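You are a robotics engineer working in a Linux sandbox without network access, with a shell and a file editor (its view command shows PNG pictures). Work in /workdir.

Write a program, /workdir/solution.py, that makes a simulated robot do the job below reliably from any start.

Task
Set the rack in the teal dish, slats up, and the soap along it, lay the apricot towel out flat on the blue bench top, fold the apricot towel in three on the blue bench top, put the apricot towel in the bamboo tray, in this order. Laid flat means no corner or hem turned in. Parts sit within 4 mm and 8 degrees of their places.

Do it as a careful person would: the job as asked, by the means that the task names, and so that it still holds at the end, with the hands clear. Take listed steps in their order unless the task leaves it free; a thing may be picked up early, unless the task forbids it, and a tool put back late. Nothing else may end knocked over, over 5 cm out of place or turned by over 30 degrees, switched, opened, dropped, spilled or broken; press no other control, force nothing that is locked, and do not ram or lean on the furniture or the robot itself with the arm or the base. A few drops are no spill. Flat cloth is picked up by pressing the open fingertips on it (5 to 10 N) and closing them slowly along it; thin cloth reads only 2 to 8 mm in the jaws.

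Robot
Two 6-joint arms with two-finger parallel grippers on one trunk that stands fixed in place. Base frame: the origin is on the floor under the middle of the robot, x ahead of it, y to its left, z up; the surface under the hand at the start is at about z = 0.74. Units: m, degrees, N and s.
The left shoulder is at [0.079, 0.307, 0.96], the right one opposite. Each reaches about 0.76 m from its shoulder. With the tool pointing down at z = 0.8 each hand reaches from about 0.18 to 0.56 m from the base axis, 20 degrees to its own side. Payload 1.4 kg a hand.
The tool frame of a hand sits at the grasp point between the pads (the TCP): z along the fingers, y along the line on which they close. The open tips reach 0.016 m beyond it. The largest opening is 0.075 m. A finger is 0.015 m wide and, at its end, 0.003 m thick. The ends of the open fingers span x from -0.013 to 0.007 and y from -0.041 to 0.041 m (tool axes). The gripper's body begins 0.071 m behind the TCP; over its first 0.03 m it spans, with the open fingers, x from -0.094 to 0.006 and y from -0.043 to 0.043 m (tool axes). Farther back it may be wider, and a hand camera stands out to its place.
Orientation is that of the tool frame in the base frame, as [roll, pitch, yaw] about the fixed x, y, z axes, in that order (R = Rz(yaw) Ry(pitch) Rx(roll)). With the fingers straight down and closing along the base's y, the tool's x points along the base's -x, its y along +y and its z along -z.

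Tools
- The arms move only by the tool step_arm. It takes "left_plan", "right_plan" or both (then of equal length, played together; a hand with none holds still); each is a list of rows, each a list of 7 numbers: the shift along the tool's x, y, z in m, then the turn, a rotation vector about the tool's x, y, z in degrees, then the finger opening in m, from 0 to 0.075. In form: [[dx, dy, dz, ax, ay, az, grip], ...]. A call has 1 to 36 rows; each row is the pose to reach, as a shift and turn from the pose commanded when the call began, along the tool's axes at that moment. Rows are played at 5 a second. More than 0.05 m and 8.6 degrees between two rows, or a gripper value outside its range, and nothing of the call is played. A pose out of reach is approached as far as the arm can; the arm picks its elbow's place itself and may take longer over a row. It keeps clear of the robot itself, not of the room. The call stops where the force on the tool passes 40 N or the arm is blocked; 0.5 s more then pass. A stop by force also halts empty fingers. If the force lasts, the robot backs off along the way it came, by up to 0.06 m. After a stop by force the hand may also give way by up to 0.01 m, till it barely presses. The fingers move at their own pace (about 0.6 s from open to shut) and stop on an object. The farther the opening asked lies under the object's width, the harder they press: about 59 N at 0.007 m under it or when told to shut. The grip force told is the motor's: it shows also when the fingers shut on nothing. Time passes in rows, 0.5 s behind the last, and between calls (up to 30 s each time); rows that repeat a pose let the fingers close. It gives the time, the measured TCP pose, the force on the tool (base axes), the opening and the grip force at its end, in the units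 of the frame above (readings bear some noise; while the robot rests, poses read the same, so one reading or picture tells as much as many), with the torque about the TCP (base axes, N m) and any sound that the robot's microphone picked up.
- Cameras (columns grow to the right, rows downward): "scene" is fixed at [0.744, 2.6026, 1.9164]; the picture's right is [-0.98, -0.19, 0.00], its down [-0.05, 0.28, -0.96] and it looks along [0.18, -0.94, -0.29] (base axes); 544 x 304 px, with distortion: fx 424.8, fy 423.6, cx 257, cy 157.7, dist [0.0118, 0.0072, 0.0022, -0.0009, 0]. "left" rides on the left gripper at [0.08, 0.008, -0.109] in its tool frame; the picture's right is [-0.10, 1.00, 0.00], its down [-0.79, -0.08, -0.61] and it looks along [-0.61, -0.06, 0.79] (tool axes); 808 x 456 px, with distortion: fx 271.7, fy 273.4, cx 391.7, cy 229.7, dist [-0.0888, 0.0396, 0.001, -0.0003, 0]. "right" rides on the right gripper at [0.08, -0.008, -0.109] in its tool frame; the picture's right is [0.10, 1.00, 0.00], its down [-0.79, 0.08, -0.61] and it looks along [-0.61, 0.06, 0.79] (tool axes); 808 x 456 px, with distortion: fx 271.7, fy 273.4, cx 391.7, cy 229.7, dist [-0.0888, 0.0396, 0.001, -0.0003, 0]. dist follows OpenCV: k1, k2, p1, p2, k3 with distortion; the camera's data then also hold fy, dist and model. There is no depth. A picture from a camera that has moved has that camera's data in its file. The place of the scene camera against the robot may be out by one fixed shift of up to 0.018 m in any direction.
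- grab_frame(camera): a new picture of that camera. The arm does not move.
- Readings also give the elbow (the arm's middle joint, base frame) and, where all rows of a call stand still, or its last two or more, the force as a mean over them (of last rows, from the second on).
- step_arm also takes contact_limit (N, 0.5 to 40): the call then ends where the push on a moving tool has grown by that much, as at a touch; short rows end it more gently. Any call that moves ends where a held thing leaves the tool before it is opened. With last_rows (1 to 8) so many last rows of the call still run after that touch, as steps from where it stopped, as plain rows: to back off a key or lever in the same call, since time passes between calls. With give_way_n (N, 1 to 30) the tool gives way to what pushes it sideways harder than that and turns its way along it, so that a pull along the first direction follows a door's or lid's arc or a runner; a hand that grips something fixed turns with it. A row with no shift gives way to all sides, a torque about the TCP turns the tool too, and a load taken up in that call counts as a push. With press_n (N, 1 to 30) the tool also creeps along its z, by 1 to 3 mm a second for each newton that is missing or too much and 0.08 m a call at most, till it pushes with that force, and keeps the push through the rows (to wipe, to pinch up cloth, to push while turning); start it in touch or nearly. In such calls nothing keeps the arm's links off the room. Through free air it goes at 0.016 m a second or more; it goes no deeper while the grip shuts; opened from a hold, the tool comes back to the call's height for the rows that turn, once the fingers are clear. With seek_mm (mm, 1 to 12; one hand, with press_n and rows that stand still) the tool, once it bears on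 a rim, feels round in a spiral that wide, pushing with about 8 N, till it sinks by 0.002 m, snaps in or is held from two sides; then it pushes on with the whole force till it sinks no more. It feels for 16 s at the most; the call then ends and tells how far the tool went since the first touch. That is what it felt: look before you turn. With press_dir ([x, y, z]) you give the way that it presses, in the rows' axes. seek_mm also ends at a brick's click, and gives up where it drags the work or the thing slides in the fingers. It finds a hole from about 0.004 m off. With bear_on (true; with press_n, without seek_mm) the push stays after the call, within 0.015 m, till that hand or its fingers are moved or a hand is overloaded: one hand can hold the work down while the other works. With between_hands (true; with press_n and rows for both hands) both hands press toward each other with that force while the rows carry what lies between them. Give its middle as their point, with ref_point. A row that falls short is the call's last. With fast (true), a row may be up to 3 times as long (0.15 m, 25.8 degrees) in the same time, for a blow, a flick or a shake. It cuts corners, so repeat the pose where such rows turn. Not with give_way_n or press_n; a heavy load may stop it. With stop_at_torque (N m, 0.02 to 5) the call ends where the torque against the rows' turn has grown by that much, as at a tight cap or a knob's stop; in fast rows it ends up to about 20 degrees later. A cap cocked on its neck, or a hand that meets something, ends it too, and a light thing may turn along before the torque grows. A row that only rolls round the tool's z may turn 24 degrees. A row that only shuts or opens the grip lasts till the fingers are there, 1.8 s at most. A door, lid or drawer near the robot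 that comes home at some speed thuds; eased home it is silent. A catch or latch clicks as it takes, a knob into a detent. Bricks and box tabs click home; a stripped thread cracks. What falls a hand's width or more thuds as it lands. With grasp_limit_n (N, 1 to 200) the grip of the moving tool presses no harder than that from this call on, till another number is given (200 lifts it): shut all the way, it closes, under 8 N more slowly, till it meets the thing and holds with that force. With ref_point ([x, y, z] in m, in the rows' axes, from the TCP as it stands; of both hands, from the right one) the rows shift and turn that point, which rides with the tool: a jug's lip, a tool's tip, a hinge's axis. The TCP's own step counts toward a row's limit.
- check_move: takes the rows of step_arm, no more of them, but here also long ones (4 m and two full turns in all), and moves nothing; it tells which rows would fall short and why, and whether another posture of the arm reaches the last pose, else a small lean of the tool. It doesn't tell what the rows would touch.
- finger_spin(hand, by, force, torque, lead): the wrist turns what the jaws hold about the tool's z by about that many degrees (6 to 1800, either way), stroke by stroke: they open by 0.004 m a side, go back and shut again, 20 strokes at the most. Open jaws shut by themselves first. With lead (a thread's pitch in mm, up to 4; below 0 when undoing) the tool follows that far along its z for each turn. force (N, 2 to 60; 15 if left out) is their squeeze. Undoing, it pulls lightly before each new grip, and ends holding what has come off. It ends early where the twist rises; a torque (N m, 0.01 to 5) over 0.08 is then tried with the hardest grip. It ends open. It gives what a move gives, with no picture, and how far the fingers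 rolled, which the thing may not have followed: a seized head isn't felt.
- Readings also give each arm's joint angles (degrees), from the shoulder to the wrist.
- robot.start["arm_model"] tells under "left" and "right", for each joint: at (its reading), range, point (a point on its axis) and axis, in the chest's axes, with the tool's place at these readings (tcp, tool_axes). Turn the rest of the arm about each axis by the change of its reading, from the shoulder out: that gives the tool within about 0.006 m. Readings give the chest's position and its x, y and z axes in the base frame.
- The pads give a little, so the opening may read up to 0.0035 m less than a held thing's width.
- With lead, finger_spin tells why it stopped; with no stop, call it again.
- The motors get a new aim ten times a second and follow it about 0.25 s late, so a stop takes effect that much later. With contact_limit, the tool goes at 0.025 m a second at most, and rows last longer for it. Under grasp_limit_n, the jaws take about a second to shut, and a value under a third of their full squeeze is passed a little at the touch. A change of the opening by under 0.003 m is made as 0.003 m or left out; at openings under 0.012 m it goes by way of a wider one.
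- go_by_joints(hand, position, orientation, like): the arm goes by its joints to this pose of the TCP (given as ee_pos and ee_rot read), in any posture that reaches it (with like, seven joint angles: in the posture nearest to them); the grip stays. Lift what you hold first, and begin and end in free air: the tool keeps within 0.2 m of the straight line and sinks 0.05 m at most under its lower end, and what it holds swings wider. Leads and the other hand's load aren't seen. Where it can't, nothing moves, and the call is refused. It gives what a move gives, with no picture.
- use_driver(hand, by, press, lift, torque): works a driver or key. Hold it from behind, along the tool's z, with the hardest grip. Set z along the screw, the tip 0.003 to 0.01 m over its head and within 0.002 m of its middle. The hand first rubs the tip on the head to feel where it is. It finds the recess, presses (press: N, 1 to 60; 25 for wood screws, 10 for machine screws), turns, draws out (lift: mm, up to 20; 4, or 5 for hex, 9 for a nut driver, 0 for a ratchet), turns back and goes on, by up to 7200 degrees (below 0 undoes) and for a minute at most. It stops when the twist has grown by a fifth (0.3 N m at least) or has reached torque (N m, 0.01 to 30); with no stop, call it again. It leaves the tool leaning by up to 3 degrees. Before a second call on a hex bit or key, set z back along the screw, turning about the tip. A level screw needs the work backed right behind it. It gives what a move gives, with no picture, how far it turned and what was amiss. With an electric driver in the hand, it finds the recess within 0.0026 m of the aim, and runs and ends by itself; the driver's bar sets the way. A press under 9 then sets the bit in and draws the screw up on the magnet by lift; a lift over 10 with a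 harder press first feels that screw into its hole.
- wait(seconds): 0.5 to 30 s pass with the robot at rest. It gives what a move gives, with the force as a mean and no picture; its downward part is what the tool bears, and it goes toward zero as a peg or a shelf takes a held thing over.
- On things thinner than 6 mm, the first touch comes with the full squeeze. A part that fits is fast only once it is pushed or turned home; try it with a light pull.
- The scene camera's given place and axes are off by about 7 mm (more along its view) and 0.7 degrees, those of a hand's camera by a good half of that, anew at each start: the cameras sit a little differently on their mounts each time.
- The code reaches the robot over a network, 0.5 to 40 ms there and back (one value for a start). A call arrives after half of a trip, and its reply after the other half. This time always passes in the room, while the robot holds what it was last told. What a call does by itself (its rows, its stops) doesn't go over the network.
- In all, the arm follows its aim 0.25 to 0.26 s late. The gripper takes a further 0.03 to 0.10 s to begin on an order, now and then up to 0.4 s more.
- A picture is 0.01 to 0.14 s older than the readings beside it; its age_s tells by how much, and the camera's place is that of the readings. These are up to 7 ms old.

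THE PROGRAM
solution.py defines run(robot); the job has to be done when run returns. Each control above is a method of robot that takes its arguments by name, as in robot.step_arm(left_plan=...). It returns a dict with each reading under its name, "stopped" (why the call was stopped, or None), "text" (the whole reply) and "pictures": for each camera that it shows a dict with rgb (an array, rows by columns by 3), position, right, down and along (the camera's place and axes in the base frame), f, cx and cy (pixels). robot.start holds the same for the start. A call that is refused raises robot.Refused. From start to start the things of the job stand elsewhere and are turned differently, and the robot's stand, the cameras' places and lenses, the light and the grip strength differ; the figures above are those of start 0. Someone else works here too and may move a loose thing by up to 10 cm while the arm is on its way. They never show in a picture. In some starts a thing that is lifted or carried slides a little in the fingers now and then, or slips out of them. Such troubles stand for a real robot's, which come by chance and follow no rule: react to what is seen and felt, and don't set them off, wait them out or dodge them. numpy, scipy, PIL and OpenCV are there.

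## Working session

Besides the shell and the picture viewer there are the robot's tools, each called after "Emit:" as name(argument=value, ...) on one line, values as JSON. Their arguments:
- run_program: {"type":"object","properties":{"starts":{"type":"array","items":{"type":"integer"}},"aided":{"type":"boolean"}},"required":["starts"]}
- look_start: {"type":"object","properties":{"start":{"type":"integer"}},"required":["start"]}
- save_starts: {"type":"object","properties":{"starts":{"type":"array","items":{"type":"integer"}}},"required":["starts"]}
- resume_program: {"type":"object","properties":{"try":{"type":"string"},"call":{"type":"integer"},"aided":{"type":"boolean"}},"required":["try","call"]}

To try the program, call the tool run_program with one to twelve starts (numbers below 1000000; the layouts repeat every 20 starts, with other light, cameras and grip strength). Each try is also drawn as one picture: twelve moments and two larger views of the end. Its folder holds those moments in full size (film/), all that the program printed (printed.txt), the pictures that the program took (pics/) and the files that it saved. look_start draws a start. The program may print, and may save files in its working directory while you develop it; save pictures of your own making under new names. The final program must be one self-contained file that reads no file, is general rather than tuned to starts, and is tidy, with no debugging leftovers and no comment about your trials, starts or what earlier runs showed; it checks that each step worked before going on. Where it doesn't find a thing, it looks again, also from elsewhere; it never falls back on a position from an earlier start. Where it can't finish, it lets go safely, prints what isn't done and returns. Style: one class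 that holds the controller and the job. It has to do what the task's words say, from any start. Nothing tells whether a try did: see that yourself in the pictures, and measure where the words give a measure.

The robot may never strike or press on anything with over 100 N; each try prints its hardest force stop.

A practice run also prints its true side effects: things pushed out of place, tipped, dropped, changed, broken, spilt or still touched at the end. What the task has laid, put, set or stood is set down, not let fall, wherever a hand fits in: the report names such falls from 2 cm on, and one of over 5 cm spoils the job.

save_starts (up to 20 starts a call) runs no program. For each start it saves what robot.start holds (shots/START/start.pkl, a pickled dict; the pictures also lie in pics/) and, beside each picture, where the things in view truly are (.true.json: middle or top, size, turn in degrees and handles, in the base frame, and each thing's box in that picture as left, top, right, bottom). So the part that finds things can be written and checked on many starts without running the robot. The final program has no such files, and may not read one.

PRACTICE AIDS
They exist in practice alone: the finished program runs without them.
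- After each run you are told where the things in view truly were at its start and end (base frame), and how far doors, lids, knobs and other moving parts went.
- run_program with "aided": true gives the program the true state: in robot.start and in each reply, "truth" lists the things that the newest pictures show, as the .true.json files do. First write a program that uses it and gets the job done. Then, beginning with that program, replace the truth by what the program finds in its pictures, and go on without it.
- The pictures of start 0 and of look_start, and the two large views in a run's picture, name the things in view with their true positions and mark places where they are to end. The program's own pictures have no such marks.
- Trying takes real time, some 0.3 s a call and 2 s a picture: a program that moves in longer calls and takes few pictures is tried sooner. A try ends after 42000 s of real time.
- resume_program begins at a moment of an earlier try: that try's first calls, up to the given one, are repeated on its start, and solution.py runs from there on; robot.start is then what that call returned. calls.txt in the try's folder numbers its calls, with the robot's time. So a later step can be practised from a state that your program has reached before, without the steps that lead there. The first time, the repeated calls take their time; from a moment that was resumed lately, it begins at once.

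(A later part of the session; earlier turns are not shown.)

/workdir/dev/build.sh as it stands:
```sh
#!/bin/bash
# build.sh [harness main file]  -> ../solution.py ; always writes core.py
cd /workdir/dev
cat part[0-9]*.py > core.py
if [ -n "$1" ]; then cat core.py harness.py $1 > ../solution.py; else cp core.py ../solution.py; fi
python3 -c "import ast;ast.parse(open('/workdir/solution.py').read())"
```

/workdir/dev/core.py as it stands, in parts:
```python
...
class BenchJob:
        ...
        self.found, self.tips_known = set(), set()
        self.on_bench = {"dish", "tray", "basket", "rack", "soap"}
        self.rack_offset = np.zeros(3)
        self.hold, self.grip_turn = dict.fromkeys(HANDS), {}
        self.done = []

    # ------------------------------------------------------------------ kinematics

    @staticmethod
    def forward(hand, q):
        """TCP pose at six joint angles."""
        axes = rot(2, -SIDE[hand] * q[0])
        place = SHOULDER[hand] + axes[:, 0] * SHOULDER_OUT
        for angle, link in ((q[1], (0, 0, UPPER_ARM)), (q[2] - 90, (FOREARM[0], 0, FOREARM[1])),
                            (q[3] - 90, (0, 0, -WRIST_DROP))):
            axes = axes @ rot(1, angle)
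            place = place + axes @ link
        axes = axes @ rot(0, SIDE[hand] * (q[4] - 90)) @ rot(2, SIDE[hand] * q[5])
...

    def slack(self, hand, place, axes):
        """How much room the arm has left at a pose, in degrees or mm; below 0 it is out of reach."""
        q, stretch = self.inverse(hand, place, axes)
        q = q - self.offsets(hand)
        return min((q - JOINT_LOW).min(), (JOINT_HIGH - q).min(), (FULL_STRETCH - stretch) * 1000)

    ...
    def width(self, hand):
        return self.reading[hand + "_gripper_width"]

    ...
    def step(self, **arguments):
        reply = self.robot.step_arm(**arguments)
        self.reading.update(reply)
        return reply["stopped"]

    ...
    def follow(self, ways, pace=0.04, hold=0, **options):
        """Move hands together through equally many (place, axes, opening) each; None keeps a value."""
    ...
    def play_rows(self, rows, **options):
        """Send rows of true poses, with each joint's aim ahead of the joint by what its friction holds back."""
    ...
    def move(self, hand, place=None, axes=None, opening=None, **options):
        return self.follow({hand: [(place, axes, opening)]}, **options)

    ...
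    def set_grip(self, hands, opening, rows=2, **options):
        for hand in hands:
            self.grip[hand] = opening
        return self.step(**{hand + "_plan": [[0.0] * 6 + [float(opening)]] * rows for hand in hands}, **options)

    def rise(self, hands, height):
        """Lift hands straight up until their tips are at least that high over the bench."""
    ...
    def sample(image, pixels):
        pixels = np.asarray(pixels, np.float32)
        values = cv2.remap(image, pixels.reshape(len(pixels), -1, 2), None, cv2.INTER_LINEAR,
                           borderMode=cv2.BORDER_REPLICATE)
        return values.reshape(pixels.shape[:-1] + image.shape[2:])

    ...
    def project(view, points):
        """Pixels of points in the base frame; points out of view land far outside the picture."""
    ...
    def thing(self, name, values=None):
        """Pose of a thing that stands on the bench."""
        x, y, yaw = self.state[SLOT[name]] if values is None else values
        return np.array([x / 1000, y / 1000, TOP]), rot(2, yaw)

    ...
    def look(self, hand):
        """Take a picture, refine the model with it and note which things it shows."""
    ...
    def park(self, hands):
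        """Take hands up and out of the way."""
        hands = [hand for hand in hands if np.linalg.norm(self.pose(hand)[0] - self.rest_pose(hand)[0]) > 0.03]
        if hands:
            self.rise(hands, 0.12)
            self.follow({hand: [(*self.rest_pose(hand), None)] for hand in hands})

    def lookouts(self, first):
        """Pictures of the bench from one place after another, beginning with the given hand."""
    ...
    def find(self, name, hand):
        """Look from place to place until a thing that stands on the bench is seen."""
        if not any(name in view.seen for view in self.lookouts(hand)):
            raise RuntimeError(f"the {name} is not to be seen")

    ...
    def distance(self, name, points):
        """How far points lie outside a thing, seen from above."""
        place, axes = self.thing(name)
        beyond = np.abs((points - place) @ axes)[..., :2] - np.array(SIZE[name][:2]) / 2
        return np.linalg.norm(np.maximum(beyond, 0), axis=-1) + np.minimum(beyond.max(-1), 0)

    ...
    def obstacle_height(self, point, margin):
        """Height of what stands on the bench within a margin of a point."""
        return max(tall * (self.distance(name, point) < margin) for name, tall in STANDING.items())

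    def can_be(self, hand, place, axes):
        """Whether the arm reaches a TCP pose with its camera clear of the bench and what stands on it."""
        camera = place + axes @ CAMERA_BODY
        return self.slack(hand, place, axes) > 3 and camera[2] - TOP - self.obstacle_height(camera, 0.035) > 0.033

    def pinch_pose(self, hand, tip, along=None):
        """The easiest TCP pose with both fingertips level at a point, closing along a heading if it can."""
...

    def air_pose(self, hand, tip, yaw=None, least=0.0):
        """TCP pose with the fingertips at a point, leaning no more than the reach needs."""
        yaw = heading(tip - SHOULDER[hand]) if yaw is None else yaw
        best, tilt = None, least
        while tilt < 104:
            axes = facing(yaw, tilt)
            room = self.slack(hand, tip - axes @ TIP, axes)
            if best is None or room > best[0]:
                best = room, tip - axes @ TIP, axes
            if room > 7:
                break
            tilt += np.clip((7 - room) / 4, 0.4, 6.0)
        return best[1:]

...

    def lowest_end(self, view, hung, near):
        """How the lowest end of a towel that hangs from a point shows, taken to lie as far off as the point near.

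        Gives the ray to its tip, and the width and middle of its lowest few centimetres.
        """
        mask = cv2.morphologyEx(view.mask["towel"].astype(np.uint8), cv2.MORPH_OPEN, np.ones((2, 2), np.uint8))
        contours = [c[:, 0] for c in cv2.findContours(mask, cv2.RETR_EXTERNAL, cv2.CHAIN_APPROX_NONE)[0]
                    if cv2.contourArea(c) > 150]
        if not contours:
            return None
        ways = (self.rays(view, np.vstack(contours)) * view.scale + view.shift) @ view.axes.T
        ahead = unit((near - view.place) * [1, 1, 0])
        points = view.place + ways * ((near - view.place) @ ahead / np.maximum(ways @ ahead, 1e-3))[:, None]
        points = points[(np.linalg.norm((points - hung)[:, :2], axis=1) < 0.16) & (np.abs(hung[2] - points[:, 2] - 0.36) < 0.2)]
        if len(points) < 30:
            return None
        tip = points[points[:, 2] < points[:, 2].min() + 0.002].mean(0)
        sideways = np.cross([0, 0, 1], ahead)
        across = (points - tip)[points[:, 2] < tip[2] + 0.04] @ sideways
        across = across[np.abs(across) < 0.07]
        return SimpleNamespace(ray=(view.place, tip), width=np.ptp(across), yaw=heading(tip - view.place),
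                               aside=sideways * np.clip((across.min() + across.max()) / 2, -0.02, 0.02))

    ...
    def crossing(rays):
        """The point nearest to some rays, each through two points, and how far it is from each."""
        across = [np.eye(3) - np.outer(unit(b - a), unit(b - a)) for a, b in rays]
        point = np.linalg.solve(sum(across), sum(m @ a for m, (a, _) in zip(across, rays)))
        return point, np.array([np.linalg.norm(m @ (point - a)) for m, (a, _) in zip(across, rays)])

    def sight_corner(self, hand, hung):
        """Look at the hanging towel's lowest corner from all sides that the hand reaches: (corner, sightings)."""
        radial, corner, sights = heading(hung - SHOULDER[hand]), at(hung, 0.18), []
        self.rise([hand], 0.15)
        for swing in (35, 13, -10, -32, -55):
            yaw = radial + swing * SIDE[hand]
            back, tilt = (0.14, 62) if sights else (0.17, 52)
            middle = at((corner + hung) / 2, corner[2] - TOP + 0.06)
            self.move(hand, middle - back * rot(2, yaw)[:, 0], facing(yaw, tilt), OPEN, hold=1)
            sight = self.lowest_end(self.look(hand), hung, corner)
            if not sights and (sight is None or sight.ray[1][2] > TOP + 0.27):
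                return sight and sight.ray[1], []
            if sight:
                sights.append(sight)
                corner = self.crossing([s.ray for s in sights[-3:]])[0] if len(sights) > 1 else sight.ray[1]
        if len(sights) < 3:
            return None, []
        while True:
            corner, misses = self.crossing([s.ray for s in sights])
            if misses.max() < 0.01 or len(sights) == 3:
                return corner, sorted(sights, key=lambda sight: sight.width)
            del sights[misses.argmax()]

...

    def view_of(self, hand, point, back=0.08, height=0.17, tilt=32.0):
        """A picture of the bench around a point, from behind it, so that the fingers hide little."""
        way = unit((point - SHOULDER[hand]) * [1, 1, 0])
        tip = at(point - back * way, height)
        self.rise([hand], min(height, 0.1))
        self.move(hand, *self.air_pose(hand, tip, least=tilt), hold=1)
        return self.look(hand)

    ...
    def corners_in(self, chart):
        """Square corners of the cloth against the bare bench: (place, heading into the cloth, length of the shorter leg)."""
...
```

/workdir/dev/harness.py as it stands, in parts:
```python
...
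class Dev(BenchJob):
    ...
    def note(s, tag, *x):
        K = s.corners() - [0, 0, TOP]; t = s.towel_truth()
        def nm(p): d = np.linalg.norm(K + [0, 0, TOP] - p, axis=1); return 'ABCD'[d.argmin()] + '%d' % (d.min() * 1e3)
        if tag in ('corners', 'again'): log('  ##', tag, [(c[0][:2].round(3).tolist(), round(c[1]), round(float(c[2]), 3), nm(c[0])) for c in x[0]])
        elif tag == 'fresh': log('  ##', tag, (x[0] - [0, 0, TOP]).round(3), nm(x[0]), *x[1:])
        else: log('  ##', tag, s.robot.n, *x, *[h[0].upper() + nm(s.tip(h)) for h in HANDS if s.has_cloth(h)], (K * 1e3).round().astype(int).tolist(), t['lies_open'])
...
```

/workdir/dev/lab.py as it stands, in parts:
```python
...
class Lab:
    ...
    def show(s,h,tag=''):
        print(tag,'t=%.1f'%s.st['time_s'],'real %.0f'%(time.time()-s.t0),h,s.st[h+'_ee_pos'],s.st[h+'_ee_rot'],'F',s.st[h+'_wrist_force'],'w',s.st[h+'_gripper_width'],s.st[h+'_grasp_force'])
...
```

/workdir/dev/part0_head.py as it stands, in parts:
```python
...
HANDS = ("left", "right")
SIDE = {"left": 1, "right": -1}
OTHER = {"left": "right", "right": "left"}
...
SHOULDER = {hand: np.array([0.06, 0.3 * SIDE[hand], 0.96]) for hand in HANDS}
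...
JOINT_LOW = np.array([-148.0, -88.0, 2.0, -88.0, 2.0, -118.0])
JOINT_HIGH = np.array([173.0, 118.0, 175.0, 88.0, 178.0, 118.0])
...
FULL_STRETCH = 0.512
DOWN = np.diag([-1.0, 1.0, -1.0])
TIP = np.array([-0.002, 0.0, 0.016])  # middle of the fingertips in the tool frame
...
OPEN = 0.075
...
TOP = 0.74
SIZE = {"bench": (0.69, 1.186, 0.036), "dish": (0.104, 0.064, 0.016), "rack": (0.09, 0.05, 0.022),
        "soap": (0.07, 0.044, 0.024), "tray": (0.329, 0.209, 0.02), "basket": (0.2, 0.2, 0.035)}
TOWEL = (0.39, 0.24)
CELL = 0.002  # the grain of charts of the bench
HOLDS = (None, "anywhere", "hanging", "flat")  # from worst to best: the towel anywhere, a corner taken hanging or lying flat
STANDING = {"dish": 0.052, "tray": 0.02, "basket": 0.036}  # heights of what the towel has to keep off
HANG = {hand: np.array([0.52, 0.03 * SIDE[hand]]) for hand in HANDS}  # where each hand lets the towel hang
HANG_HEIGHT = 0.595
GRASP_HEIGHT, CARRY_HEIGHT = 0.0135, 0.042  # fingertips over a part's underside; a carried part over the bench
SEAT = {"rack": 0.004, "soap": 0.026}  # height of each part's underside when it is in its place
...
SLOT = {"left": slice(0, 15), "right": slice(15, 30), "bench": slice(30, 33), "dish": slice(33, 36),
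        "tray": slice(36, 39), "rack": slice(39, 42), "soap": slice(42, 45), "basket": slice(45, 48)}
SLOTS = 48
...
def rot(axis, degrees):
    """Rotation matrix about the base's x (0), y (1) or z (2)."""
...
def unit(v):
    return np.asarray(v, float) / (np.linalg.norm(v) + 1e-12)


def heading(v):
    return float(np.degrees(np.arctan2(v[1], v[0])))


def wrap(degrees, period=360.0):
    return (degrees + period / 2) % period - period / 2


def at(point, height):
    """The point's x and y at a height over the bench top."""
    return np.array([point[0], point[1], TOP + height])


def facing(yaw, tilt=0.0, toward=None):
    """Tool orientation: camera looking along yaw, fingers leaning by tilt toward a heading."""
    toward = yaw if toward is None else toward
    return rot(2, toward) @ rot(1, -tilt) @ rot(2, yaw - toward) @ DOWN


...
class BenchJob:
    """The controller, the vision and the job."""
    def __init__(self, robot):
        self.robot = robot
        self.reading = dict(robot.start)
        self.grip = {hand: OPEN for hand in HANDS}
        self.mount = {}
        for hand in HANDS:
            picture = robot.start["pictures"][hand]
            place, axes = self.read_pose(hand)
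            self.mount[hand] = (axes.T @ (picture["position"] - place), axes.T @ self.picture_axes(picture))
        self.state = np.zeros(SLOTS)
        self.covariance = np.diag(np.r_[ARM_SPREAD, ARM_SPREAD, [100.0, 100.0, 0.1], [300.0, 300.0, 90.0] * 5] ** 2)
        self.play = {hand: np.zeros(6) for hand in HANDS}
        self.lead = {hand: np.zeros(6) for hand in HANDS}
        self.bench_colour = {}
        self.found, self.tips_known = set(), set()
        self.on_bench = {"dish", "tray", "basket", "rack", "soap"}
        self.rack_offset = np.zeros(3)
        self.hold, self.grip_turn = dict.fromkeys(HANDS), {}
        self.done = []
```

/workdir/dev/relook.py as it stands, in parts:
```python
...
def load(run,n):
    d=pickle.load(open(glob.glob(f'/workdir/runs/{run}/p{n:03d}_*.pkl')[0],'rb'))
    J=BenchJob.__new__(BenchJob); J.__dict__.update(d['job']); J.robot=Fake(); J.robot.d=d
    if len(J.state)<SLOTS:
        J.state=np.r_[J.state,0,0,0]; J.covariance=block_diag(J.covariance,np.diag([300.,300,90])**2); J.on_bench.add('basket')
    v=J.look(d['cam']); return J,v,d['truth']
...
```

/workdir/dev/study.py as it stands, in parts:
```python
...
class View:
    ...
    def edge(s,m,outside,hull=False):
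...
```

View /tmp/z.png

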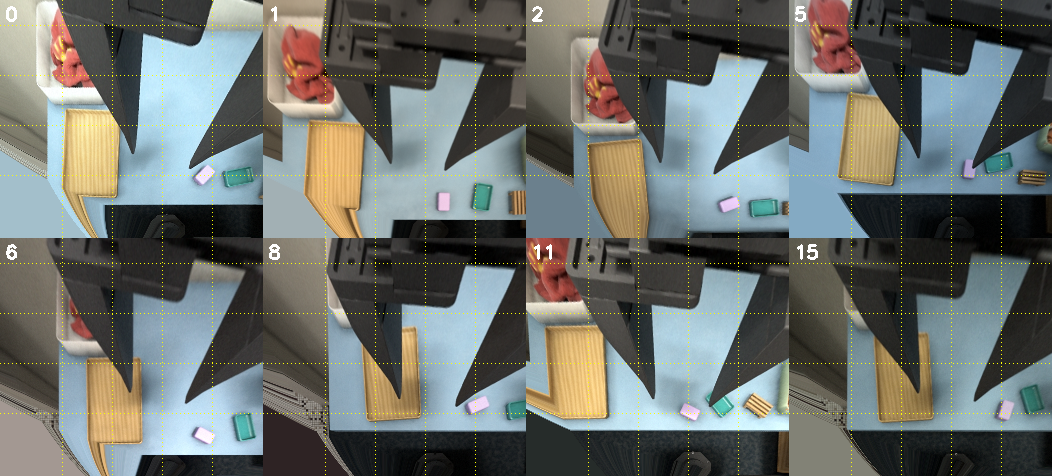

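```bash
cd /workdir/dev; mkdir -p old; cp part*.py old/; python3 - <<'E'
import re
p=open('part0_head.py').read()
p=p.replace("TOWEL = (0.39, 0.24)","TOWEL = (0.45, 0.26)")
p=p.replace('''HOLDS = (None, "anywhere", "hanging", "flat")  # from worst to best: the towel anywhere, a corner taken hanging or lying flat
''','')
p=p.replace("HANG_HEIGHT = 0.595\n","HANG_HEIGHT = 0.635\nSIDEWAYS = {hand: -98.0 * SIDE[hand] for hand in HANDS}  # the roll at which cloth leaves the jaws toward the other hand\n")
p=p.replace("        self.hold, self.grip_turn = dict.fromkeys(HANDS), {}\n","        self.hold = dict.fromkeys(HANDS)  # the towel \"anywhere\", or a corner that was taken \"hanging\" or lying \"flat\"\n        self.grip_turn = dict.fromkeys(HANDS, 0.0)\n")
open('part0_head.py','w').write(p)

p=open('part4_cloth.py').read()
a=p.index("    def air_pose("); b=p.index("    def lowest_end(")
p=p[:a]+'''    def air_pose(self, hand, tip, least=0.0, roll=0.0, lean=0.0):
        """TCP pose with the fingertips at a point, tilted outward by least or by as much as the reach needs."""
        best, tilt = None, least
        while tilt < 104:
            axes = rot(2, heading(tip - SHOULDER[hand])) @ rot(1, -tilt) @ rot(0, lean) @ rot(2, roll) @ DOWN
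            room = self.slack(hand, tip - axes @ TIP, axes, joints=5)
            if best is None or room > best[0]:
                best = room, tip - axes @ TIP, axes
            if room > 7:
                break
            tilt += np.clip((7 - room) / 4, 0.4, 6.0)
        return best[1:]

    @staticmethod
    def attitude(hand, place, axes):
        """The tilt, roll and lean of a TCP pose, as air_pose takes them."""
        local = rot(2, -heading(place + axes @ TIP - SHOULDER[hand])) @ axes @ DOWN
        pitch, lean, roll = Rotation.from_matrix(local).as_euler("YXZ", degrees=True)
        return np.array([-pitch, roll, lean])

    def sweep(self, paths, attitudes, speed=0.15):
        """Lead one or both hands' fingertips along equally many points each, starting and ending gently."""
        lines = {hand: np.array([self.tip(hand), *path]) for hand, path in paths.items()}
        legs = np.max([np.linalg.norm(np.diff(line, axis=0), axis=1) for line in lines.values()], 0)
        marks = np.r_[0, np.cumsum(legs + 1e-6)]
        changes = {hand: (self.attitude(hand, *self.pose(hand)), np.array(attitudes[hand], float)) for hand in paths}
        count = int(max(marks[-1] / speed * 5, *(np.abs(b - a).max() / 7 for a, b in changes.values()))) + 5
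        pace = np.minimum(1.0, np.minimum(np.arange(count) + 0.5, np.arange(count)[::-1] + 0.5) / 5)
        along = np.cumsum(pace) / pace.sum() * marks[-1]
        rows = {}
        for hand, line in lines.items():
            tips = np.stack([np.interp(along, marks, line[:, k]) for k in range(3)], 1)
            start, end = changes[hand]
            rows[hand] = [(*self.air_pose(hand, tip, *(start + (end - start) * part)), self.grip[hand])
                          for tip, part in zip(tips, np.minimum(1.0, along / min(marks[-1], 0.4)))]
        return self.play_rows(rows)

    def press(self, hand, openings, force, give):
        """Press the fingertips down while they go through these openings; give: how far a leaning hand slides for it."""
        axes = self.pose(hand)[1]
        back = axes.T @ (axes[:, 2] * [-give, -give, 0.0])
        plan = [[float(v) for v in (*(back * (i + 1) / len(openings)), 0, 0, 0, opening)] for i, opening in enumerate(openings)]
        self.step(**{hand + "_plan": plan}, press_n=force, press_dir=[float(v) for v in -axes[2]], grasp_limit_n=200)
        self.grip[hand], self.lead[hand] = float(openings[-1]), np.zeros(6)

    def pinch(self, hand, place, axes, opening=0.05, force=7, pile=0.006):
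        """Pinch up cloth that lies up to pile high under a TCP pose, from just above; tells whether it is in the jaws."""
        self.move(hand, place + [0, 0, pile + 0.004], axes, opening, pace=0.015)
        for attempt in range(3):
            before = self.tip(hand)[2]
            self.press(hand, [opening] * 8, force, 0.0 if attempt else 0.01)
            if self.tip(hand)[2] < max(TOP + min(pile, 0.016) + 0.004, before - 0.003 if attempt else 0.0):
                break
        if self.tip(hand)[2] > TOP + pile + 0.006:
            return False
        self.press(hand, [*np.arange(opening - 0.006, 0.0115, -0.006), 0.0], force, 0.02)
        self.move(hand, self.pose(hand)[0] + [0, 0, 0.035], pace=0.015)
        return self.has_cloth(hand)

    def has_cloth(self, hand):
        return 0.0012 < self.width(hand) < 0.026 and self.grip[hand] == 0.0

    def let_go(self, hands, opening=OPEN):
        """Open hands and draw them up, back and sideways out of the cloth."""
        self.set_grip(hands, opening, 3)
        ways = {}
        for hand in hands:
            self.hold[hand] = None
            place, axes = self.pose(hand)
            clear = place + axes[:, 0] * [0, 0.06, 0] - 0.025 * axes[:, 2] + [0, 0, 0.025]
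            ways[hand] = [(clear, None, None), (clear + [-0.03, 0.015 * SIDE[hand], 0.05], None, OPEN)]
        self.follow(ways, pace=0.02)

    def take_from_basket(self):
        """Pinch the towel up out of its basket, off its middle so that one corner will hang lowest."""
        hand = "right"
        if "basket" not in self.found:
            self.find("basket", hand)
        self.park([OTHER[hand]])
        for attempt in range(8):
            place, axes = self.thing("basket")
            ways = sorted((axes @ [i, j, 0] for i in (-1, 1) for j in (-1, 1)),
                          key=lambda way: np.linalg.norm(place + 0.1 * way - [0.52, 0.0, TOP]))
            way = ways[attempt // 2]
            pose = self.pinch_pose(hand, place + 0.035 * way, heading(way) + 90)
            if pose is None:
                continue
            self.rise([hand], 0.1)
            self.follow({hand: [(pose[0] + [0, 0, up], pose[1], 0.052) for up in (0.11, 0.07)]}, hold=1)
            self.look(hand)
            if np.linalg.norm(self.thing("basket")[0] - place) > 0.012:
                continue
            if self.pinch(hand, *pose, 0.052, pile=0.024):
                self.hold[hand] = "anywhere"
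                self.on_bench.discard("basket")
                self.sweep({hand: [at(self.tip(hand), 0.08), at(place, 0.2), at(place, 0.47), at(HANG[hand], HANG_HEIGHT)]},
                           {hand: (0, SIDEWAYS[hand], 0)}, 0.16)
                return
            self.set_grip([hand], OPEN)

'''+p[b:]
a=p.index("    def sight_corner(")
p=p[:a]+'''    def sight_corner(self, hand):
        """Look at the hanging towel's lowest corner from all sides that the hand reaches: (corner, sightings)."""
        holder = OTHER[hand]
        hung = self.tip(holder)
        radial, corner, sights = heading(hung - SHOULDER[hand]), at(hung, 0.17), []
        self.rise([hand], 0.15)
        for swing in (35, 13, -10, -32, -55):
            yaw = radial + swing * SIDE[hand]
            back, tilt = (0.14, 62) if sights else (0.17, 52)
            middle = at((corner + hung) / 2, corner[2] - TOP + 0.06)
            self.move(hand, middle - back * rot(2, yaw)[:, 0], facing(yaw, tilt), OPEN, hold=1)
            sight = self.lowest_end(self.look(hand), hung, corner)
            while not sights and self.has_cloth(holder):
                drop = min(0.1 if sight is None else sight.ray[1][2] - TOP - 0.18, hung[2] - TOP - 0.42)
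                if drop < 0.07:
                    break
                self.sweep({holder: [hung - [0, 0, drop]]}, {holder: self.attitude(holder, *self.pose(holder))}, 0.1)
                hung = self.tip(holder)
                sight = self.lowest_end(self.look(hand), hung, corner)
            if not self.has_cloth(holder):
                return None, []
            if sight:
                sights.append(sight)
                corner = self.crossing([s.ray for s in sights[-3:]])[0] if len(sights) > 1 else sight.ray[1]
                if np.linalg.norm((corner - hung)[:2]) > 0.15:
                    corner = sight.ray[1]
        if len(sights) < 3:
            return None, []
        while True:
            corner, misses = self.crossing([s.ray for s in sights])
            if misses.max() < 0.01 or len(sights) == 3:
                return corner, sorted(sights, key=lambda sight: sight.width)
            del sights[misses.argmax()]

    def take_lowest(self, hand):
        """Take the lowest corner of the towel that hangs from the other hand, as nearly edge on as can be."""
        corner, sights = self.sight_corner(hand)
        for attempt, sight in enumerate(sights[:3]):
            yaw, hung = sight.yaw, self.tip(OTHER[hand])
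            ahead = rot(2, yaw)[:, 0]
            axes = next((a for a in (facing(yaw, tilt) for tilt in (85, 78, 72, 66, 58))
                         if all(self.can_be(hand, corner + [0, 0, 0.015] - back * ahead, a) for back in (0.0, 0.045, 0.09))), None)
            if axes is None:
                continue
            now = self.pose(hand)[0]
            ring = [corner + [0, 0, 0.06] - 0.14 * rot(2, a)[:, 0] for a in np.linspace(heading(corner - now), yaw, 4)[1:]]
            self.follow({hand: [(p, facing(heading(corner - p), 66), OPEN) for p in ring]
                        + [(corner + [0, 0, 0.015] - 0.09 * ahead, axes, OPEN)]}, hold=2)
            fresh = self.lowest_end(self.look(hand), hung, corner)
            if fresh is None or np.linalg.norm(fresh.ray[1] - corner) > 0.08:
                continue
            goal = fresh.ray[1] + fresh.aside + [0, 0, 0.015] + 0.004 * ahead
            self.note("fresh", fresh.ray[1], round(yaw), round(fresh.width, 3))
            self.follow({hand: [(goal - 0.06 * ahead, axes, None), (goal, axes, None)]}, pace=0.02, hold=1)
            self.set_grip([hand], 0.0, 4, grasp_limit_n=200)
            if self.has_cloth(hand) and self.width(hand) < (0.008 if attempt else 0.0055):
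                self.hold[hand] = "hanging"
                return True
            self.set_grip([hand], OPEN, 2)
            self.move(hand, goal - 0.1 * ahead, axes, pace=0.025)
        return False
'''
open('part4_cloth.py','w').write(p)

p=open('part1_motion.py').read()
p=p.replace("def slack(self, hand, place, axes):","def slack(self, hand, place, axes, joints=6):")
p=p.replace("return min((q - JOINT_LOW).min(), (JOINT_HIGH - q).min(), (FULL_STRETCH - stretch) * 1000)","return min(*np.minimum(q - JOINT_LOW, JOINT_HIGH - q)[:joints], (FULL_STRETCH - stretch) * 1000)")
open('part1_motion.py','w').write(p)

p=open('part5_clothsight.py').read()
a=p.index("    def view_of("); b=p.index("    @staticmethod\n    def cells(")
p=p[:a]+'''    def views_of(self, points, back=0.08, height=0.17, tilt=32.0):
        """For each hand a picture of the bench around a point, from behind it, so that the fingers hide little."""
        self.rise(list(points), min(height, 0.1))
        ways = {}
        for hand, point in points.items():
            tip = at(point - back * unit((point - SHOULDER[hand]) * [1, 1, 0]), height)
            ways[hand] = [(*self.air_pose(hand, tip, tilt), OPEN)]
        self.follow(ways, hold=1)
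        return [self.look(hand) for hand in points]

    def chart(self, views, height=0.003):
        """The bench from above in cells of CELL: where cloth and bare bench show, and the cloth's outlines, largest first."""
        origin = self.thing("bench")[0][:2] - np.array(SIZE["bench"][:2]) / 2
        shape = (np.array(SIZE["bench"][:2]) / CELL).astype(int)
        points = np.c_[origin + np.indices(shape).reshape(2, -1).T * CELL, np.full(shape.prod(), TOP + height)]
        off_wood = ((self.distance("tray", points) > 0.015) & (self.distance("dish", points) > 0.015)).reshape(shape)
        votes, orange = np.zeros(shape), np.zeros(shape, bool)
        for view in views:
            pixels = self.project(view, points).reshape(*shape, 2)
            r, g, b = np.moveaxis(self.sample(view.relative, pixels), 2, 0)
            inside = ((pixels > 2) & (pixels < np.array(view.dark.shape[::-1]) - 3)).all(2)
            towel = inside & (self.sample(view.mask["towel"].astype(np.float32), pixels) > 0.5)
            warm = inside & off_wood & (r > 1.36 * b) & (r > 1.12 * g) & (r > 0.55)
            bare = inside & (r < 1.36 * b) & (b > 0.3) & (b > 0.8 * g) & ~towel
            votes += ((towel | warm) * 1.0 - bare) / np.linalg.norm(points - view.place, axis=1).reshape(shape) ** 3
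            orange |= towel
        near = cv2.dilate(orange.astype(np.uint8), np.ones((25, 25), np.uint8)) > 0
        cloth = cv2.morphologyEx(((votes > 0) & near).astype(np.uint8), cv2.MORPH_OPEN, np.ones((2, 2), np.uint8))
        contours = sorted(cv2.findContours(cloth, cv2.RETR_EXTERNAL, cv2.CHAIN_APPROX_NONE)[0], key=cv2.contourArea, reverse=True)
        return SimpleNamespace(origin=origin, cloth=cloth, bare=votes < 0,
                               outlines=[origin + c[:, 0, ::-1] * CELL for c in contours if cv2.contourArea(c) * CELL ** 2 > 0.0012])

'''+p[b:]
p+='''
    def edge_near(self, chart, point, outward):
        """Where the cloth ends against the bare bench, on the line through a point; None if that doesn't show."""
        steps, ends = np.arange(-0.06, 0.06, CELL), []
        for aside in np.arange(-0.08, 0.081, 0.01):
            line = point + aside * np.cross([0, 0, 1], outward) + steps[:, None] * outward
            cloth = np.flatnonzero(self.cells(chart, chart.cloth, line))
            if len(cloth) > 3 and self.cells(chart, chart.bare, line)[cloth[-1]:cloth[-1] + 5].any():
                ends.append(steps[cloth[-1]] + CELL / 2)
        return point + np.median(ends) * outward if len(ends) > 3 else None

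    @staticmethod
    def measure(chart):
        """The largest piece of cloth in a chart: its span from left to right and its depth, and how true its corners are."""
        if not chart.outlines:
            return None
        outline = chart.outlines[0].astype(np.float32)
        ahead, across, _ = rot(2, wrap(cv2.minAreaRect(outline)[2], 90)).T
        local = outline @ np.array([ahead, across])[:, :2].T
        corners = {(i, j): at(outline[(local @ [i, j]).argmax()], 0.0) for i in (-1, 1) for j in (-1, 1)}
        low, high = np.percentile(local, [8, 92], axis=0)
        return SimpleNamespace(chart=chart, ahead=ahead, across=across, corners=corners, area=cv2.contourArea(outline),
                               middle=at(np.array([ahead, across]).T @ (low + high) / 2, 0.0),
                               depth=high[0] - low[0], span=high[1] - low[1], extent=np.ptp(local, axis=0),
                               diagonal=min(np.linalg.norm(corners[1, j] - corners[-1, -j]) for j in (-1, 1)))

    def inspect(self, middle):
        """Measure the towel with both hands' cameras, from above and behind a point."""
        points = {hand: middle + [-0.07, 0.16 * SIDE[hand], 0.0] for hand in HANDS}
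        towel = self.measure(self.chart(self.views_of(points, 0.14, 0.3, 22)))
        self.note("inspect", towel)
        return towel
'''
open('part5_clothsight.py','w').write(p)
E
cat > part6_spread.py <<'E'

    # ------------------------------------------------------------------ laying the towel out

    def site(self):
        """The middle of the towel's near edge when it lies flat: as near and as central as the things around allow."""
        grid = np.array([[x, y, 0.0] for x in np.linspace(0, TOWEL[1], 10) for y in np.linspace(-0.5, 0.5, 16) * TOWEL[0]])
        spots = np.array([at((x, y), 0.0) for x in np.arange(0.44, 0.64, 0.005) for y in np.arange(-0.06, 0.2, 0.01)])
        lack = sum(np.maximum(0.0, margin - self.distance(name, spots[:, None] + grid).min(1))
                   for name, margin in (("dish", 0.035), ("basket", 0.025), ("tray", 0.025)))
        return spots[(20 * lack + spots[:, 0] + 0.5 * np.abs(spots[:, 1] - 0.03)).argmin()]

    @staticmethod
    def farthest(site, half, reach):
        """How far beyond the site both hands get, that far to its sides, with a reach from their shoulders."""
        return SHOULDER["left"][0] + np.sqrt(reach ** 2 - (SHOULDER["left"][1] - half + abs(site[1])) ** 2) - site[0]

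    def turn_line(self, ends, attitudes):
        """Lead both hands to new points, turning the towel between them as a line that grows no longer than at its ends."""
        (a0, b0), (a1, b1) = [self.tip(hand) for hand in HANDS], [ends[hand] for hand in HANDS]
        d0, d1 = a0 - b0, a1 - b1
        paths = {hand: [] for hand in HANDS}
        for t in np.arange(1, 9) / 8:
            angle = np.arctan2(d0[2], d0[1]) * (1 - t) + np.arctan2(d1[2], d1[1]) * t
            length = np.hypot(*d0[1:]) * (1 - t) + np.hypot(*d1[1:]) * t
            span = np.array([d0[0] * (1 - t) + d1[0] * t, length * np.cos(angle), length * np.sin(angle)]) * (1 - 0.2 * t * (1 - t))
            for hand in HANDS:
                paths[hand].append((a0 + b0) / 2 * (1 - t) + (a1 + b1) / 2 * t + SIDE[hand] * span / 2)
        self.sweep(paths, attitudes)

    def apart(self):
        return np.linalg.norm(self.tip("left") - self.tip("right"))

    def hand_over(self, hand):
        """With both hands on the hanging towel, let it hang from the lower one instead."""
        giver, top = OTHER[hand], at(HANG[hand], HANG_HEIGHT)
        self.turn_line({hand: top, giver: top + 0.9 * self.apart() * unit([0, SIDE[giver], -1.3])},
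                       {hand: (60, SIDEWAYS[hand], 0), giver: (50, SIDEWAYS[giver] / 2, 0)})
        self.let_go([giver])

    def hang(self, hand, lean=0.0):
        """Let the towel hang from a hand alone, clear of the bench."""
        tip, top = self.tip(hand), at(HANG[hand], HANG_HEIGHT - 0.0005 * abs(lean))
        over = (max(self.site()[0] + 0.08, top[0]), top[1])
        if tip[2] < TOP + 0.4:
            self.sweep({hand: [at(tip, max(0.1, tip[2] - TOP)), at(over, max(0.3, tip[2] - TOP)), at(over, 0.55), top]},
                       {hand: (60, SIDEWAYS[hand], lean)}, 0.16)
        elif lean or np.linalg.norm(tip - top) > 0.04:
            self.sweep({hand: [top]}, {hand: (60, SIDEWAYS[hand], lean)})

    def set_down(self, hand):
        """Lay what a hand has of the towel loosely on the bench, and let go."""
        site = self.site() + [0.0, 0.05 * SIDE[hand], 0.0]
        height = max(0.1, self.tip(hand)[2] - TOP)
        steps = ((0.08, height), (0.08, min(height, 0.3)), (0.14, 0.06))
        self.sweep({hand: [at(self.tip(hand), height), *(at(site + [ahead, 0, 0], up) for ahead, up in steps)]}, {hand: (0, 0, 0)})
        self.let_go([hand])

    def lay_flap(self):
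        """With the towel held by two opposite corners, lay it down so that its free corners trail toward the robot."""
        site, half = self.site(), min(self.apart(), 0.48) / 2
        far = min(0.2, self.farthest(site, half, 0.72))
        attitudes = {hand: (55, SIDEWAYS[hand], 0) for hand in HANDS}

        def end(hand, ahead, height):
            return at(site + [ahead, half * SIDE[hand], 0], height)

        self.turn_line({hand: end(hand, 0.0, 0.33) for hand in HANDS}, attitudes)
        self.note("spread")
        self.sweep({hand: [end(hand, *step) for step in ((0.005, 0.245), (0.055, 0.18), (far, 0.065))] for hand in HANDS},
                   attitudes, 0.12)

    def corner_pose(self, hand, corner):
        """The TCP pose for pinching a corner that lies on the bench."""
        place, inward, _ = corner
        return self.pinch_pose(hand, place + 0.034 * rot(2, inward)[:, 0], inward + 90 + 12 * SIDE[hand])

    def hover(self, hand, place, axes):
        """Go over a TCP pose at the bench, with the fingers out of the camera's way, and look: the chart."""
        above = place + [0, 0, 0.055] - 0.025 * unit(axes[:, 0] * [-1, -1, 0])
        self.rise([hand], 0.08)
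        self.follow({hand: [(above + [0, 0, 0.04], axes, OPEN), (above, axes, OPEN)]}, hold=1)
        return self.chart([self.look(hand)])

    def take_corner(self, hand, near, within):
        """Pinch up a corner that lies flat within some distance of a point; tells whether the hand has it."""
        corners = self.corners_in(self.chart(self.views_of({hand: near})))
        self.note("corners", corners)
        corners = [c for c in corners if np.linalg.norm(c[0] - near) < within and abs(c[1]) < 100 and self.corner_pose(hand, c)]
        for corner in (2 * sorted(corners, key=lambda c: np.linalg.norm(c[0] - near) - c[2]))[:2]:
            again = [c for c in self.corners_in(self.hover(hand, *self.corner_pose(hand, corner)))
                     if np.linalg.norm(c[0] - corner[0]) < 0.03]
            self.note("again", again)
            pose = self.corner_pose(hand, again[0]) if again else None
            if pose is None:
                continue
            if self.pinch(hand, *pose) and self.width(hand) < 0.0065:
                self.hold[hand] = "flat"
                self.grip_turn[hand] = wrap(heading(pose[1][:, 1]) - 90 - again[0][1])
                return True
            self.let_go([hand])
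        return False

    def take_anywhere(self, towel):
        """Pinch the towel up wherever a hand gets at it."""
        depth = cv2.distanceTransform(towel.chart.cloth, cv2.DIST_L2, 3) * CELL
        cells = np.argwhere(depth[::5, ::5] > min(0.028, 0.7 * depth.max())) * 5
        points = np.c_[towel.chart.origin + cells * CELL, np.full(len(cells), TOP)]
        outline = towel.chart.outlines[0].astype(np.float32)
        points = [p for p in points if cv2.pointPolygonTest(outline, (p[0], p[1]), False) > 0 and self.distance("dish", p) > 0.045
                  and min(abs(self.distance(name, p)) for name in ("tray", "basket")) > 0.035]
        options = sorted(((np.linalg.norm((p - SHOULDER[hand])[:2]), hand, p) for p in points for hand in HANDS), key=lambda o: o[0])
        for _, hand, point in options[:60:12]:
            pose = self.pinch_pose(hand, point)
            if pose is None:
                continue
            self.park([OTHER[hand]])
            self.hover(hand, pose[0] + [0, 0, 0.03], pose[1])
            if self.pinch(hand, *pose, 0.055, pile=0.035):
                self.hold[hand] = "anywhere"
                return
            self.let_go([hand])

    def take_hold(self, towel):
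        """Pinch up both near corners of a towel that lies on the bench, else one of them, else any part of it."""
        near = {hand: towel.corners[-1, SIDE[hand]] for hand in HANDS}
        long_edge = abs(np.linalg.norm(near["left"] - near["right"]) - TOWEL[0]) < 0.04
        for hand in HANDS:
            if towel.area > 0.045 and (long_edge or not any(self.hold.values())):
                self.take_corner(hand, near[hand], 0.04)
        if not any(self.hold.values()):
            self.take_anywhere(towel)

    def edge_attitude(self, hand, site):
        """How a hand is turned while it has a corner of a long edge."""
        if self.hold[hand] == "hanging":
            return 50, SIDEWAYS[hand], 0
        radial = heading(site + [0, 0.2 * SIDE[hand], 0] - SHOULDER[hand])
        return 0, np.clip(self.grip_turn[hand] - 45 * SIDE[hand] - radial, -35, 35), 0

    def lay_down(self):
        """Let the towel hang by both corners of a long edge, lay it down and let go.

        By corners that were pinched up flat, it is drawn toward the robot and comes to lie flat.
        Else it is drawn away, so that its free corners lie flat within reach.
        """
        site, half = self.site(), TOWEL[0] / 2 - 0.025
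        attitudes = {hand: self.edge_attitude(hand, site) for hand in HANDS}

        def ends(ahead, height):
            return {hand: at(site + [ahead, half * SIDE[hand], 0], height) for hand in HANDS}

        self.turn_line(ends(0.13, 0.34), attitudes)
        self.note("curtain")
        if "hanging" in self.hold.values():
            steps = (0.0, 0.31), (0.0, 0.27), (0.03, 0.21), (0.12, 0.11), (min(0.23, self.farthest(site, half, 0.71)), 0.055)
        else:
            far = min(0.31, self.farthest(site, half, 0.765))
            steps = (far, 0.31), (far, 0.27), (far - 0.03, 0.21), (far - 0.17, 0.06), (0.055, 0.035), (0.025, 0.03), (0.025, 0.012)
        if all(self.has_cloth(hand) for hand in HANDS):
            for part in (steps[:1], steps[1:]):
                self.sweep({hand: [ends(*step)[hand] for step in part] for hand in HANDS}, attitudes, 0.11)
            self.note("laid")
            self.let_go(HANDS, 0.05)

    def find_second_corner(self, holder, misses):
        """One step from a hold with one hand toward both corners of a long edge; tells whether it got on."""
        taker = OTHER[holder]
        self.hang(holder, (0, 30, -30)[misses % 3] * SIDE[holder])
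        if not (self.has_cloth(holder) and self.take_lowest(taker)):
            return False
        self.note("taken", round(self.apart(), 3))
        if self.hold[holder] == "anywhere" or self.apart() < 0.43:
            self.hand_over(taker)
            return True
        self.lay_flap()
        if not all(self.has_cloth(hand) for hand in HANDS):
            return False
        if misses % 2 and self.hold[holder] != "flat":
            holder, taker = taker, holder
        self.let_go([taker])
        self.note("flap")
        site = self.site()
        if not self.take_corner(taker, site + [0.02, 0.13 * SIDE[taker], 0], 0.1):
            return False
        # The other flap may lie over the edge between the hands: it falls off when that edge is steep.
        low = at((site[0] + 0.1, self.tip(taker)[1]), 0.07)
        self.turn_line({taker: low, holder: low + [0.02, 0.14 * SIDE[holder], 0.35]},
                       {hand: self.edge_attitude(hand, site) for hand in HANDS})
        self.note("steep")
        return True

    def find_towel(self):
        """Measure the towel where it is laid out; look over the whole bench if it isn't there."""
        towel = self.inspect(self.site() + [TOWEL[1] / 2, 0, 0])
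        if towel is None or towel.area < 0.012:
            towel = self.measure(self.chart(list(self.lookouts("right"))))
        if towel is None:
            raise RuntimeError("the towel is not to be seen")
        return towel

    def lies_flat(self, towel):
        """Whether the whole towel shows, with no corner or hem turned in, on the bare bench top."""
        clear = all(self.distance(name, np.array(list(towel.corners.values()))).min() > -0.003 for name in STANDING)
        return (clear and towel.area > 0.93 * TOWEL[0] * TOWEL[1] and towel.diagonal > np.hypot(*TOWEL) - 0.022
                and towel.span > TOWEL[0] - 0.018 and towel.depth > TOWEL[1] - 0.014)

    def spread_out(self):
        """Lay the towel out flat, from wherever it is; gives its measures."""
        misses = 0
        for _ in range(self.ROUNDS):
            for hand in HANDS:
                if self.hold[hand] and not self.has_cloth(hand):
                    self.let_go([hand])
            holders = [hand for hand in HANDS if self.hold[hand]]
            self.note("round", self.hold)
            if len(holders) == 2:
                self.lay_down()
            elif holders and misses < 4:
                misses = 0 if self.find_second_corner(holders[0], misses) else misses + 1
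            elif holders:
                self.set_down(holders[0])
                misses = 0
            elif "basket" in self.on_bench:
                self.take_from_basket()
                self.on_bench.discard("basket")
            else:
                towel = self.find_towel()
                if self.lies_flat(towel):
                    return towel
                self.take_hold(towel)
        raise RuntimeError("the towel would not lie flat")
E
cat > part7_fold.py <<'E'

    # ------------------------------------------------------------------ folding

    def release_pose(self, hand, tip, yaw):
        """TCP pose for letting go of a hem at a point, turned like yaw, or None where that is out of reach."""
        radial = heading(tip - SHOULDER[hand])
        place, axes = self.air_pose(hand, tip, 0.0, 0.6 * wrap(yaw - radial))
        return (place, axes) if self.attitude(hand, place, axes)[0] < 50 and self.can_be(hand, place, axes) else None

    def fold_third(self, hand, towel):
        """Fold the third of the towel on a hand's side onto the middle one; tells whether the hem was carried over."""
        inset, opening, lead, apex = self.FOLD
        outward, yaw = SIDE[hand] * towel.across, heading(towel.ahead)
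        hem = towel.middle + outward * towel.span / 2
        pose = self.pinch_pose(hand, hem - inset * outward, yaw + 90)
        hem = pose and self.edge_near(self.hover(hand, *pose), hem, outward)
        pose = None if hem is None else self.pinch_pose(hand, hem - inset * outward, yaw + 90)
        if pose is None or not self.pinch(hand, *pose, opening):
            self.let_go([hand])
            return False
        self.note("hem")
        # Where the hem belongs, from the towel's other end; the hand stops short of that by what it has in its jaws.
        other_end = hem - towel.span * outward
        short = max(0.0, towel.span - 2 * TOWEL[0] / 3) * (hand == "right") + 0.008 + lead
        pull = 0.0
        while pull < 0.2 and not (self.release_pose(hand, at(other_end + (short + pull) * outward, 0.03), yaw)
                                  and (hand == "right" or self.end_pose(towel, other_end + (pull + TOWEL[0] / 6) * outward))):
            pull += 0.01
        if pull:
            start, end = self.tip(hand), self.tip(hand) + pull * outward
            height = 0.045 + self.obstacle_height(end, 0.05)
            self.sweep({hand: [at(start, 0.03), at((start + end) / 2, height), at(end, height)]},
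                       {hand: (0, wrap(yaw - heading(end - SHOULDER[hand])), 0)}, 0.08)
            other_end = other_end + (pull + 0.012) * outward
        seen = self.edge_near(self.chart([self.look(OTHER[hand])]), other_end, -outward)
        self.note("pulled", pull, other_end, seen)
        start, end = self.tip(hand), (other_end if seen is None else seen) + short * outward
        pose = self.release_pose(hand, at(end, 0.03), yaw) or self.air_pose(hand, at(end, 0.03))
        arc = ((0.03, 0.3), (0.2, 0.75), (0.45, 1.0), (0.65, 0.85), (0.88, 0.45))
        path = [at(start + (end - start) * part, max(apex * up, start[2] - TOP if part < 0.5 else 0.0)) for part, up in arc]
        self.sweep({hand: [*path, at(end, 0.026)]}, {hand: self.attitude(hand, *pose)}, 0.08)
        self.note("over")
        carried = self.has_cloth(hand)
        self.let_go([hand], 0.035)
        return carried

    @staticmethod
    def folded_to(towel, span):
        """Whether the towel's outline is a neat rectangle of its own width by that span."""
        return (towel is not None and abs(towel.span - span) < 0.03 and abs(towel.depth - TOWEL[1]) < 0.035
                and towel.area > 0.85 * towel.span * towel.depth)

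    def fold(self, towel):
        """Fold the flat towel in three; gives its measures then, or None if that went wrong."""
        for hand, span in (("right", 2 * TOWEL[0] / 3), ("left", TOWEL[0] / 3)):
            for _ in range(3):
                before = towel.span
                self.fold_third(hand, towel)
                towel = self.inspect(towel.middle)
                if not self.folded_to(towel, before):
                    break
            if not self.folded_to(towel, span):
                return None
        return towel

    # ------------------------------------------------------------------ into the tray

    def end_pose(self, towel, middle):
        """The left hand's TCP pose for taking the near end of the folded towel, with one finger on it and one before it."""
        tip = at(middle + (self.END[0] - TOWEL[1] / 2) * towel.ahead, 0.0)
        for tilt, twist in ((t, w) for t in np.arange(self.END[1], self.END[1] + 22, 4) for w in (90, 85, 80)):
            axes = facing(heading(towel.ahead) + twist, tilt, heading(towel.ahead) + twist - 90)
            place = tip - axes @ TIP + [0, 0, 0.025 * np.sin(np.radians(tilt))]
            if min(self.slack("left", place + [0, 0, up], axes) for up in (0.0, 0.06)) > 3:
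                return place, axes
        return None

    def take_stack(self, towel):
        """Pinch all layers of the folded towel at its near end."""
        hand, middle = "left", towel.middle
        pose = self.end_pose(towel, middle)
        self.park([OTHER[hand]])
        end = pose and self.edge_near(self.hover(hand, *pose), middle - towel.ahead * towel.depth / 2, -towel.ahead)
        pose = None if end is None else self.end_pose(towel, end + towel.ahead * TOWEL[1] / 2)
        if pose is not None and self.pinch(hand, *pose, self.END[2], 9, pile=0.018) and self.width(hand) > self.END[3]:
            return True
        self.let_go([hand])
        return False

    def put_in_tray(self, towel):
        """Carry the folded towel by its near end and lay it in the tray; tells whether it lies there."""
        hand = "left"
        self.views_of({hand: self.thing("tray")[0]}, 0.1, 0.25, 15)
        for _ in range(3):
            if self.take_stack(towel):
                break
            towel = self.inspect(towel.middle)
            if not self.folded_to(towel, TOWEL[0] / 3):
                return False
        else:
            return False
        self.note("stack")
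        start = self.tip(hand)
        place, axes = self.thing("tray")
        along = axes[:, 0] * np.sign(axes[0, 0])

        def carry(points, speed):
            roll = np.clip(heading(along) + 90 - heading(points[-1] - SHOULDER[hand]), 0, 104)
            self.sweep({hand: points}, {hand: (0, roll, 0)}, speed)

        def over_tray(ahead, height):
            return at(place + (ahead - TOWEL[1] / 2) * along, height)

        carry([at(start + ahead * towel.ahead, height) for ahead, height in ((0.0, 0.05), (0.05, 0.18), (0.12, 0.31))], 0.1)
        self.note("lifted")
        carry([over_tray(0.25, 0.31)], 0.1)
        self.note("over tray")
        carry([over_tray(*step) for step in ((0.25, 0.27), (0.22, 0.22), (0.13, 0.16), (0.05, 0.085), (0.015, 0.04), (0.015, 0.022))], 0.08)
        self.note("down")
        self.set_grip([hand], 0.03, 3)
        self.follow({hand: [(self.pose(hand)[0] + shift, None, None) for shift in ([0, 0, 0.01] - 0.008 * along, [0, 0, 0.06] - 0.03 * along)]},
                    pace=0.012)
        return self.in_tray()

    def in_tray(self):
        """Whether the towel lies folded inside the tray."""
        place = self.thing("tray")[0]
        views = [view for aside in (-0.06, 0.06) for view in self.views_of({"left": place + [0, aside, 0]}, 0.1, 0.27, 12)]
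        towel = self.measure(self.chart(views, 0.012))
        self.note("inspect", towel)
        return self.folded_to(towel, TOWEL[0] / 3) and all(self.distance("tray", c) < 0.0 for c in towel.corners.values())
E
cat > /tmp/t.py <<'E'
import json,glob
from core import *
np.set_printoptions(precision=3,suppress=True)
for s in range(20):
    T={}
    for f in glob.glob(f'/workdir/shots/{s}/pics/*.true.json'):
        d=json.load(open(f))
        for t in (d if isinstance(d,list) else d.get('things',d.get('truth',[]))): T[t['name']]=t
    J=BenchJob.__new__(BenchJob); J.state=np.zeros(SLOTS); J.play={h:np.zeros(6) for h in HANDS}; J.END=(.008,10,.05,.005)
    for n,k,dy in (('dish','teal soap dish',0),('tray','bamboo tray',90),('basket','towel basket',0)):
        t=T.get(k,dict(centre=[.6,-.26],yaw=0)); J.state[SLOT[n]]=[t['centre'][0]*1e3,t['centre'][1]*1e3,t['yaw']+dy]
    c=J.site(); m=c+[.13,0,0]; tw=SimpleNamespace(ahead=np.array([1.,0,0]))
    pr=next(p for p in np.arange(0,.4,.01) if J.release_pose('right',at(m+[0,.03-p,0],.03),0) or p>.35)
    pl=next(p for p in np.arange(0,.4,.01) if J.release_pose('left',at(m+[0,-pr-.03+p,0],.03),0) or p>.35)
    pe=next(p for p in np.arange(0,.4,.01) if J.end_pose(tw,m+[0,-pr+p,0]) or p>.35)
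    pp=[J.pinch_pose(h,m+[0,.2*SIDE[h]-(pr if h=='left' else 0),0],90) for h in HANDS]
    print(s,c[:2],'far',np.array([J.farthest(c,.2,.765),J.farthest(c,.2,.71),J.farthest(c,.24,.72)]),'pulls',np.array([pr,pl,pe]),'yf %.2f'%(c[1]-pr+pe),[p and J.attitude(h,*p).round().tolist() for h,p in zip(HANDS,pp)])
E
./build.sh; PYTHONPATH=$PYTHONPATH:. python3 /tmp/t.py
```

```text
0 [0.46 0.02] far [0.356 0.3   0.316] pulls [0. 0. 0.] yf 0.02 [[15.0, 7.0, 2.0], [15.0, -15.0, -4.0]]
1 [0.44 0.16] far [0.339 0.281 0.306] pulls [0.02 0.   0.  ] yf 0.14 [[9.0, 0.0, 0.0], [21.0, -28.0, -12.0]]
2 [0.44 0.16] far [0.339 0.281 0.306] pulls [0.02 0.   0.  ] yf 0.14 [[9.0, 0.0, 0.0], [21.0, -28.0, -12.0]]
3 [0.44 0.03] far [0.374 0.318 0.334] pulls [0. 0. 0.] yf 0.03 [[9.0, 7.0, 1.0], [12.0, -15.0, -3.0]]
4 [0.44 0.03] far [0.374 0.318 0.334] pulls [0. 0. 0.] yf 0.03 [[9.0, 7.0, 1.0], [12.0, -15.0, -3.0]]
5 [0.525 0.12 ] far [0.268 0.21  0.232] pulls [0.17 0.09 0.  ] yf -0.05 [[32.0, 13.0, 8.0], [35.0, -12.0, -9.0]]
6 [0.56 0.03] far [0.254 0.198 0.214] pulls [0.07 0.08 0.  ] yf -0.04 [[38.0, 12.0, 9.0], [38.0, -12.0, -9.0]]
7 [0.495 0.03 ] far [0.319 0.263 0.279] pulls [0.05 0.04 0.  ] yf -0.02 [[24.0, 7.0, 3.0], [23.0, -14.0, -6.0]]
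8 [0.48 0.  ] far [0.338 0.283 0.297] pulls [0. 0. 0.] yf 0.00 [[18.0, 7.0, 2.0], [18.0, -7.0, -2.0]]
9 [ 0.44 -0.02] far [0.376 0.32  0.336] pulls [0.   0.   0.02] yf 0.00 [[12.0, 15.0, 3.0], [9.0, -7.0, -1.0]]
10 [0.47 0.16] far [0.309 0.251 0.276] pulls [0.06 0.   0.  ] yf 0.10 [[15.0, 0.0, 0.0], [27.0, -7.0, -3.0]]
11 [0.525 0.16 ] far [0.254 0.196 0.221] pulls [0.14 0.   0.  ] yf 0.02 [[27.0, 7.0, 3.0], [40.0, -17.0, -15.0]]
12 [0.44 0.16] far [0.339 0.281 0.306] pulls [0.02 0.   0.  ] yf 0.14 [[9.0, 0.0, 0.0], [21.0, -28.0, -12.0]]
13 [0.53 0.17] far [0.246 0.187 0.212] pulls [0.15 0.06 0.  ] yf 0.02 [[30.0, 7.0, 4.0], [41.0, -11.0, -10.0]]
14 [0.44 0.16] far [0.339 0.281 0.306] pulls [0.02 0.   0.  ] yf 0.14 [[9.0, 0.0, 0.0], [21.0, -28.0, -12.0]]
15 [0.445 0.19 ] far [0.323 0.263 0.29 ] pulls [0.06 0.   0.  ] yf 0.13 [[9.0, 0.0, 0.0], [24.0, -27.0, -13.0]]
16 [0.52 0.09] far [0.281 0.224 0.244] pulls [0.06 0.04 0.  ] yf 0.03 [[27.0, 7.0, 3.0], [32.0, -13.0, -8.0]]
17 [0.44 0.16] far [0.339 0.281 0.306] pulls [0.02 0.   0.  ] yf 0.14 [[9.0, 0.0, 0.0], [21.0, -28.0, -12.0]]
18 [0.445 0.16 ] far [0.334 0.276 0.301] pulls [0.03 0.   0.  ] yf 0.13 [[9.0, 0.0, 0.0], [22.0, -21.0, -9.0]]
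19 [0.52 0.07] far [0.286 0.229 0.248] pulls [0.04 0.04 0.  ] yf 0.03 [[27.0, 7.0, 3.0], [32.0, -13.0, -8.0]]
```

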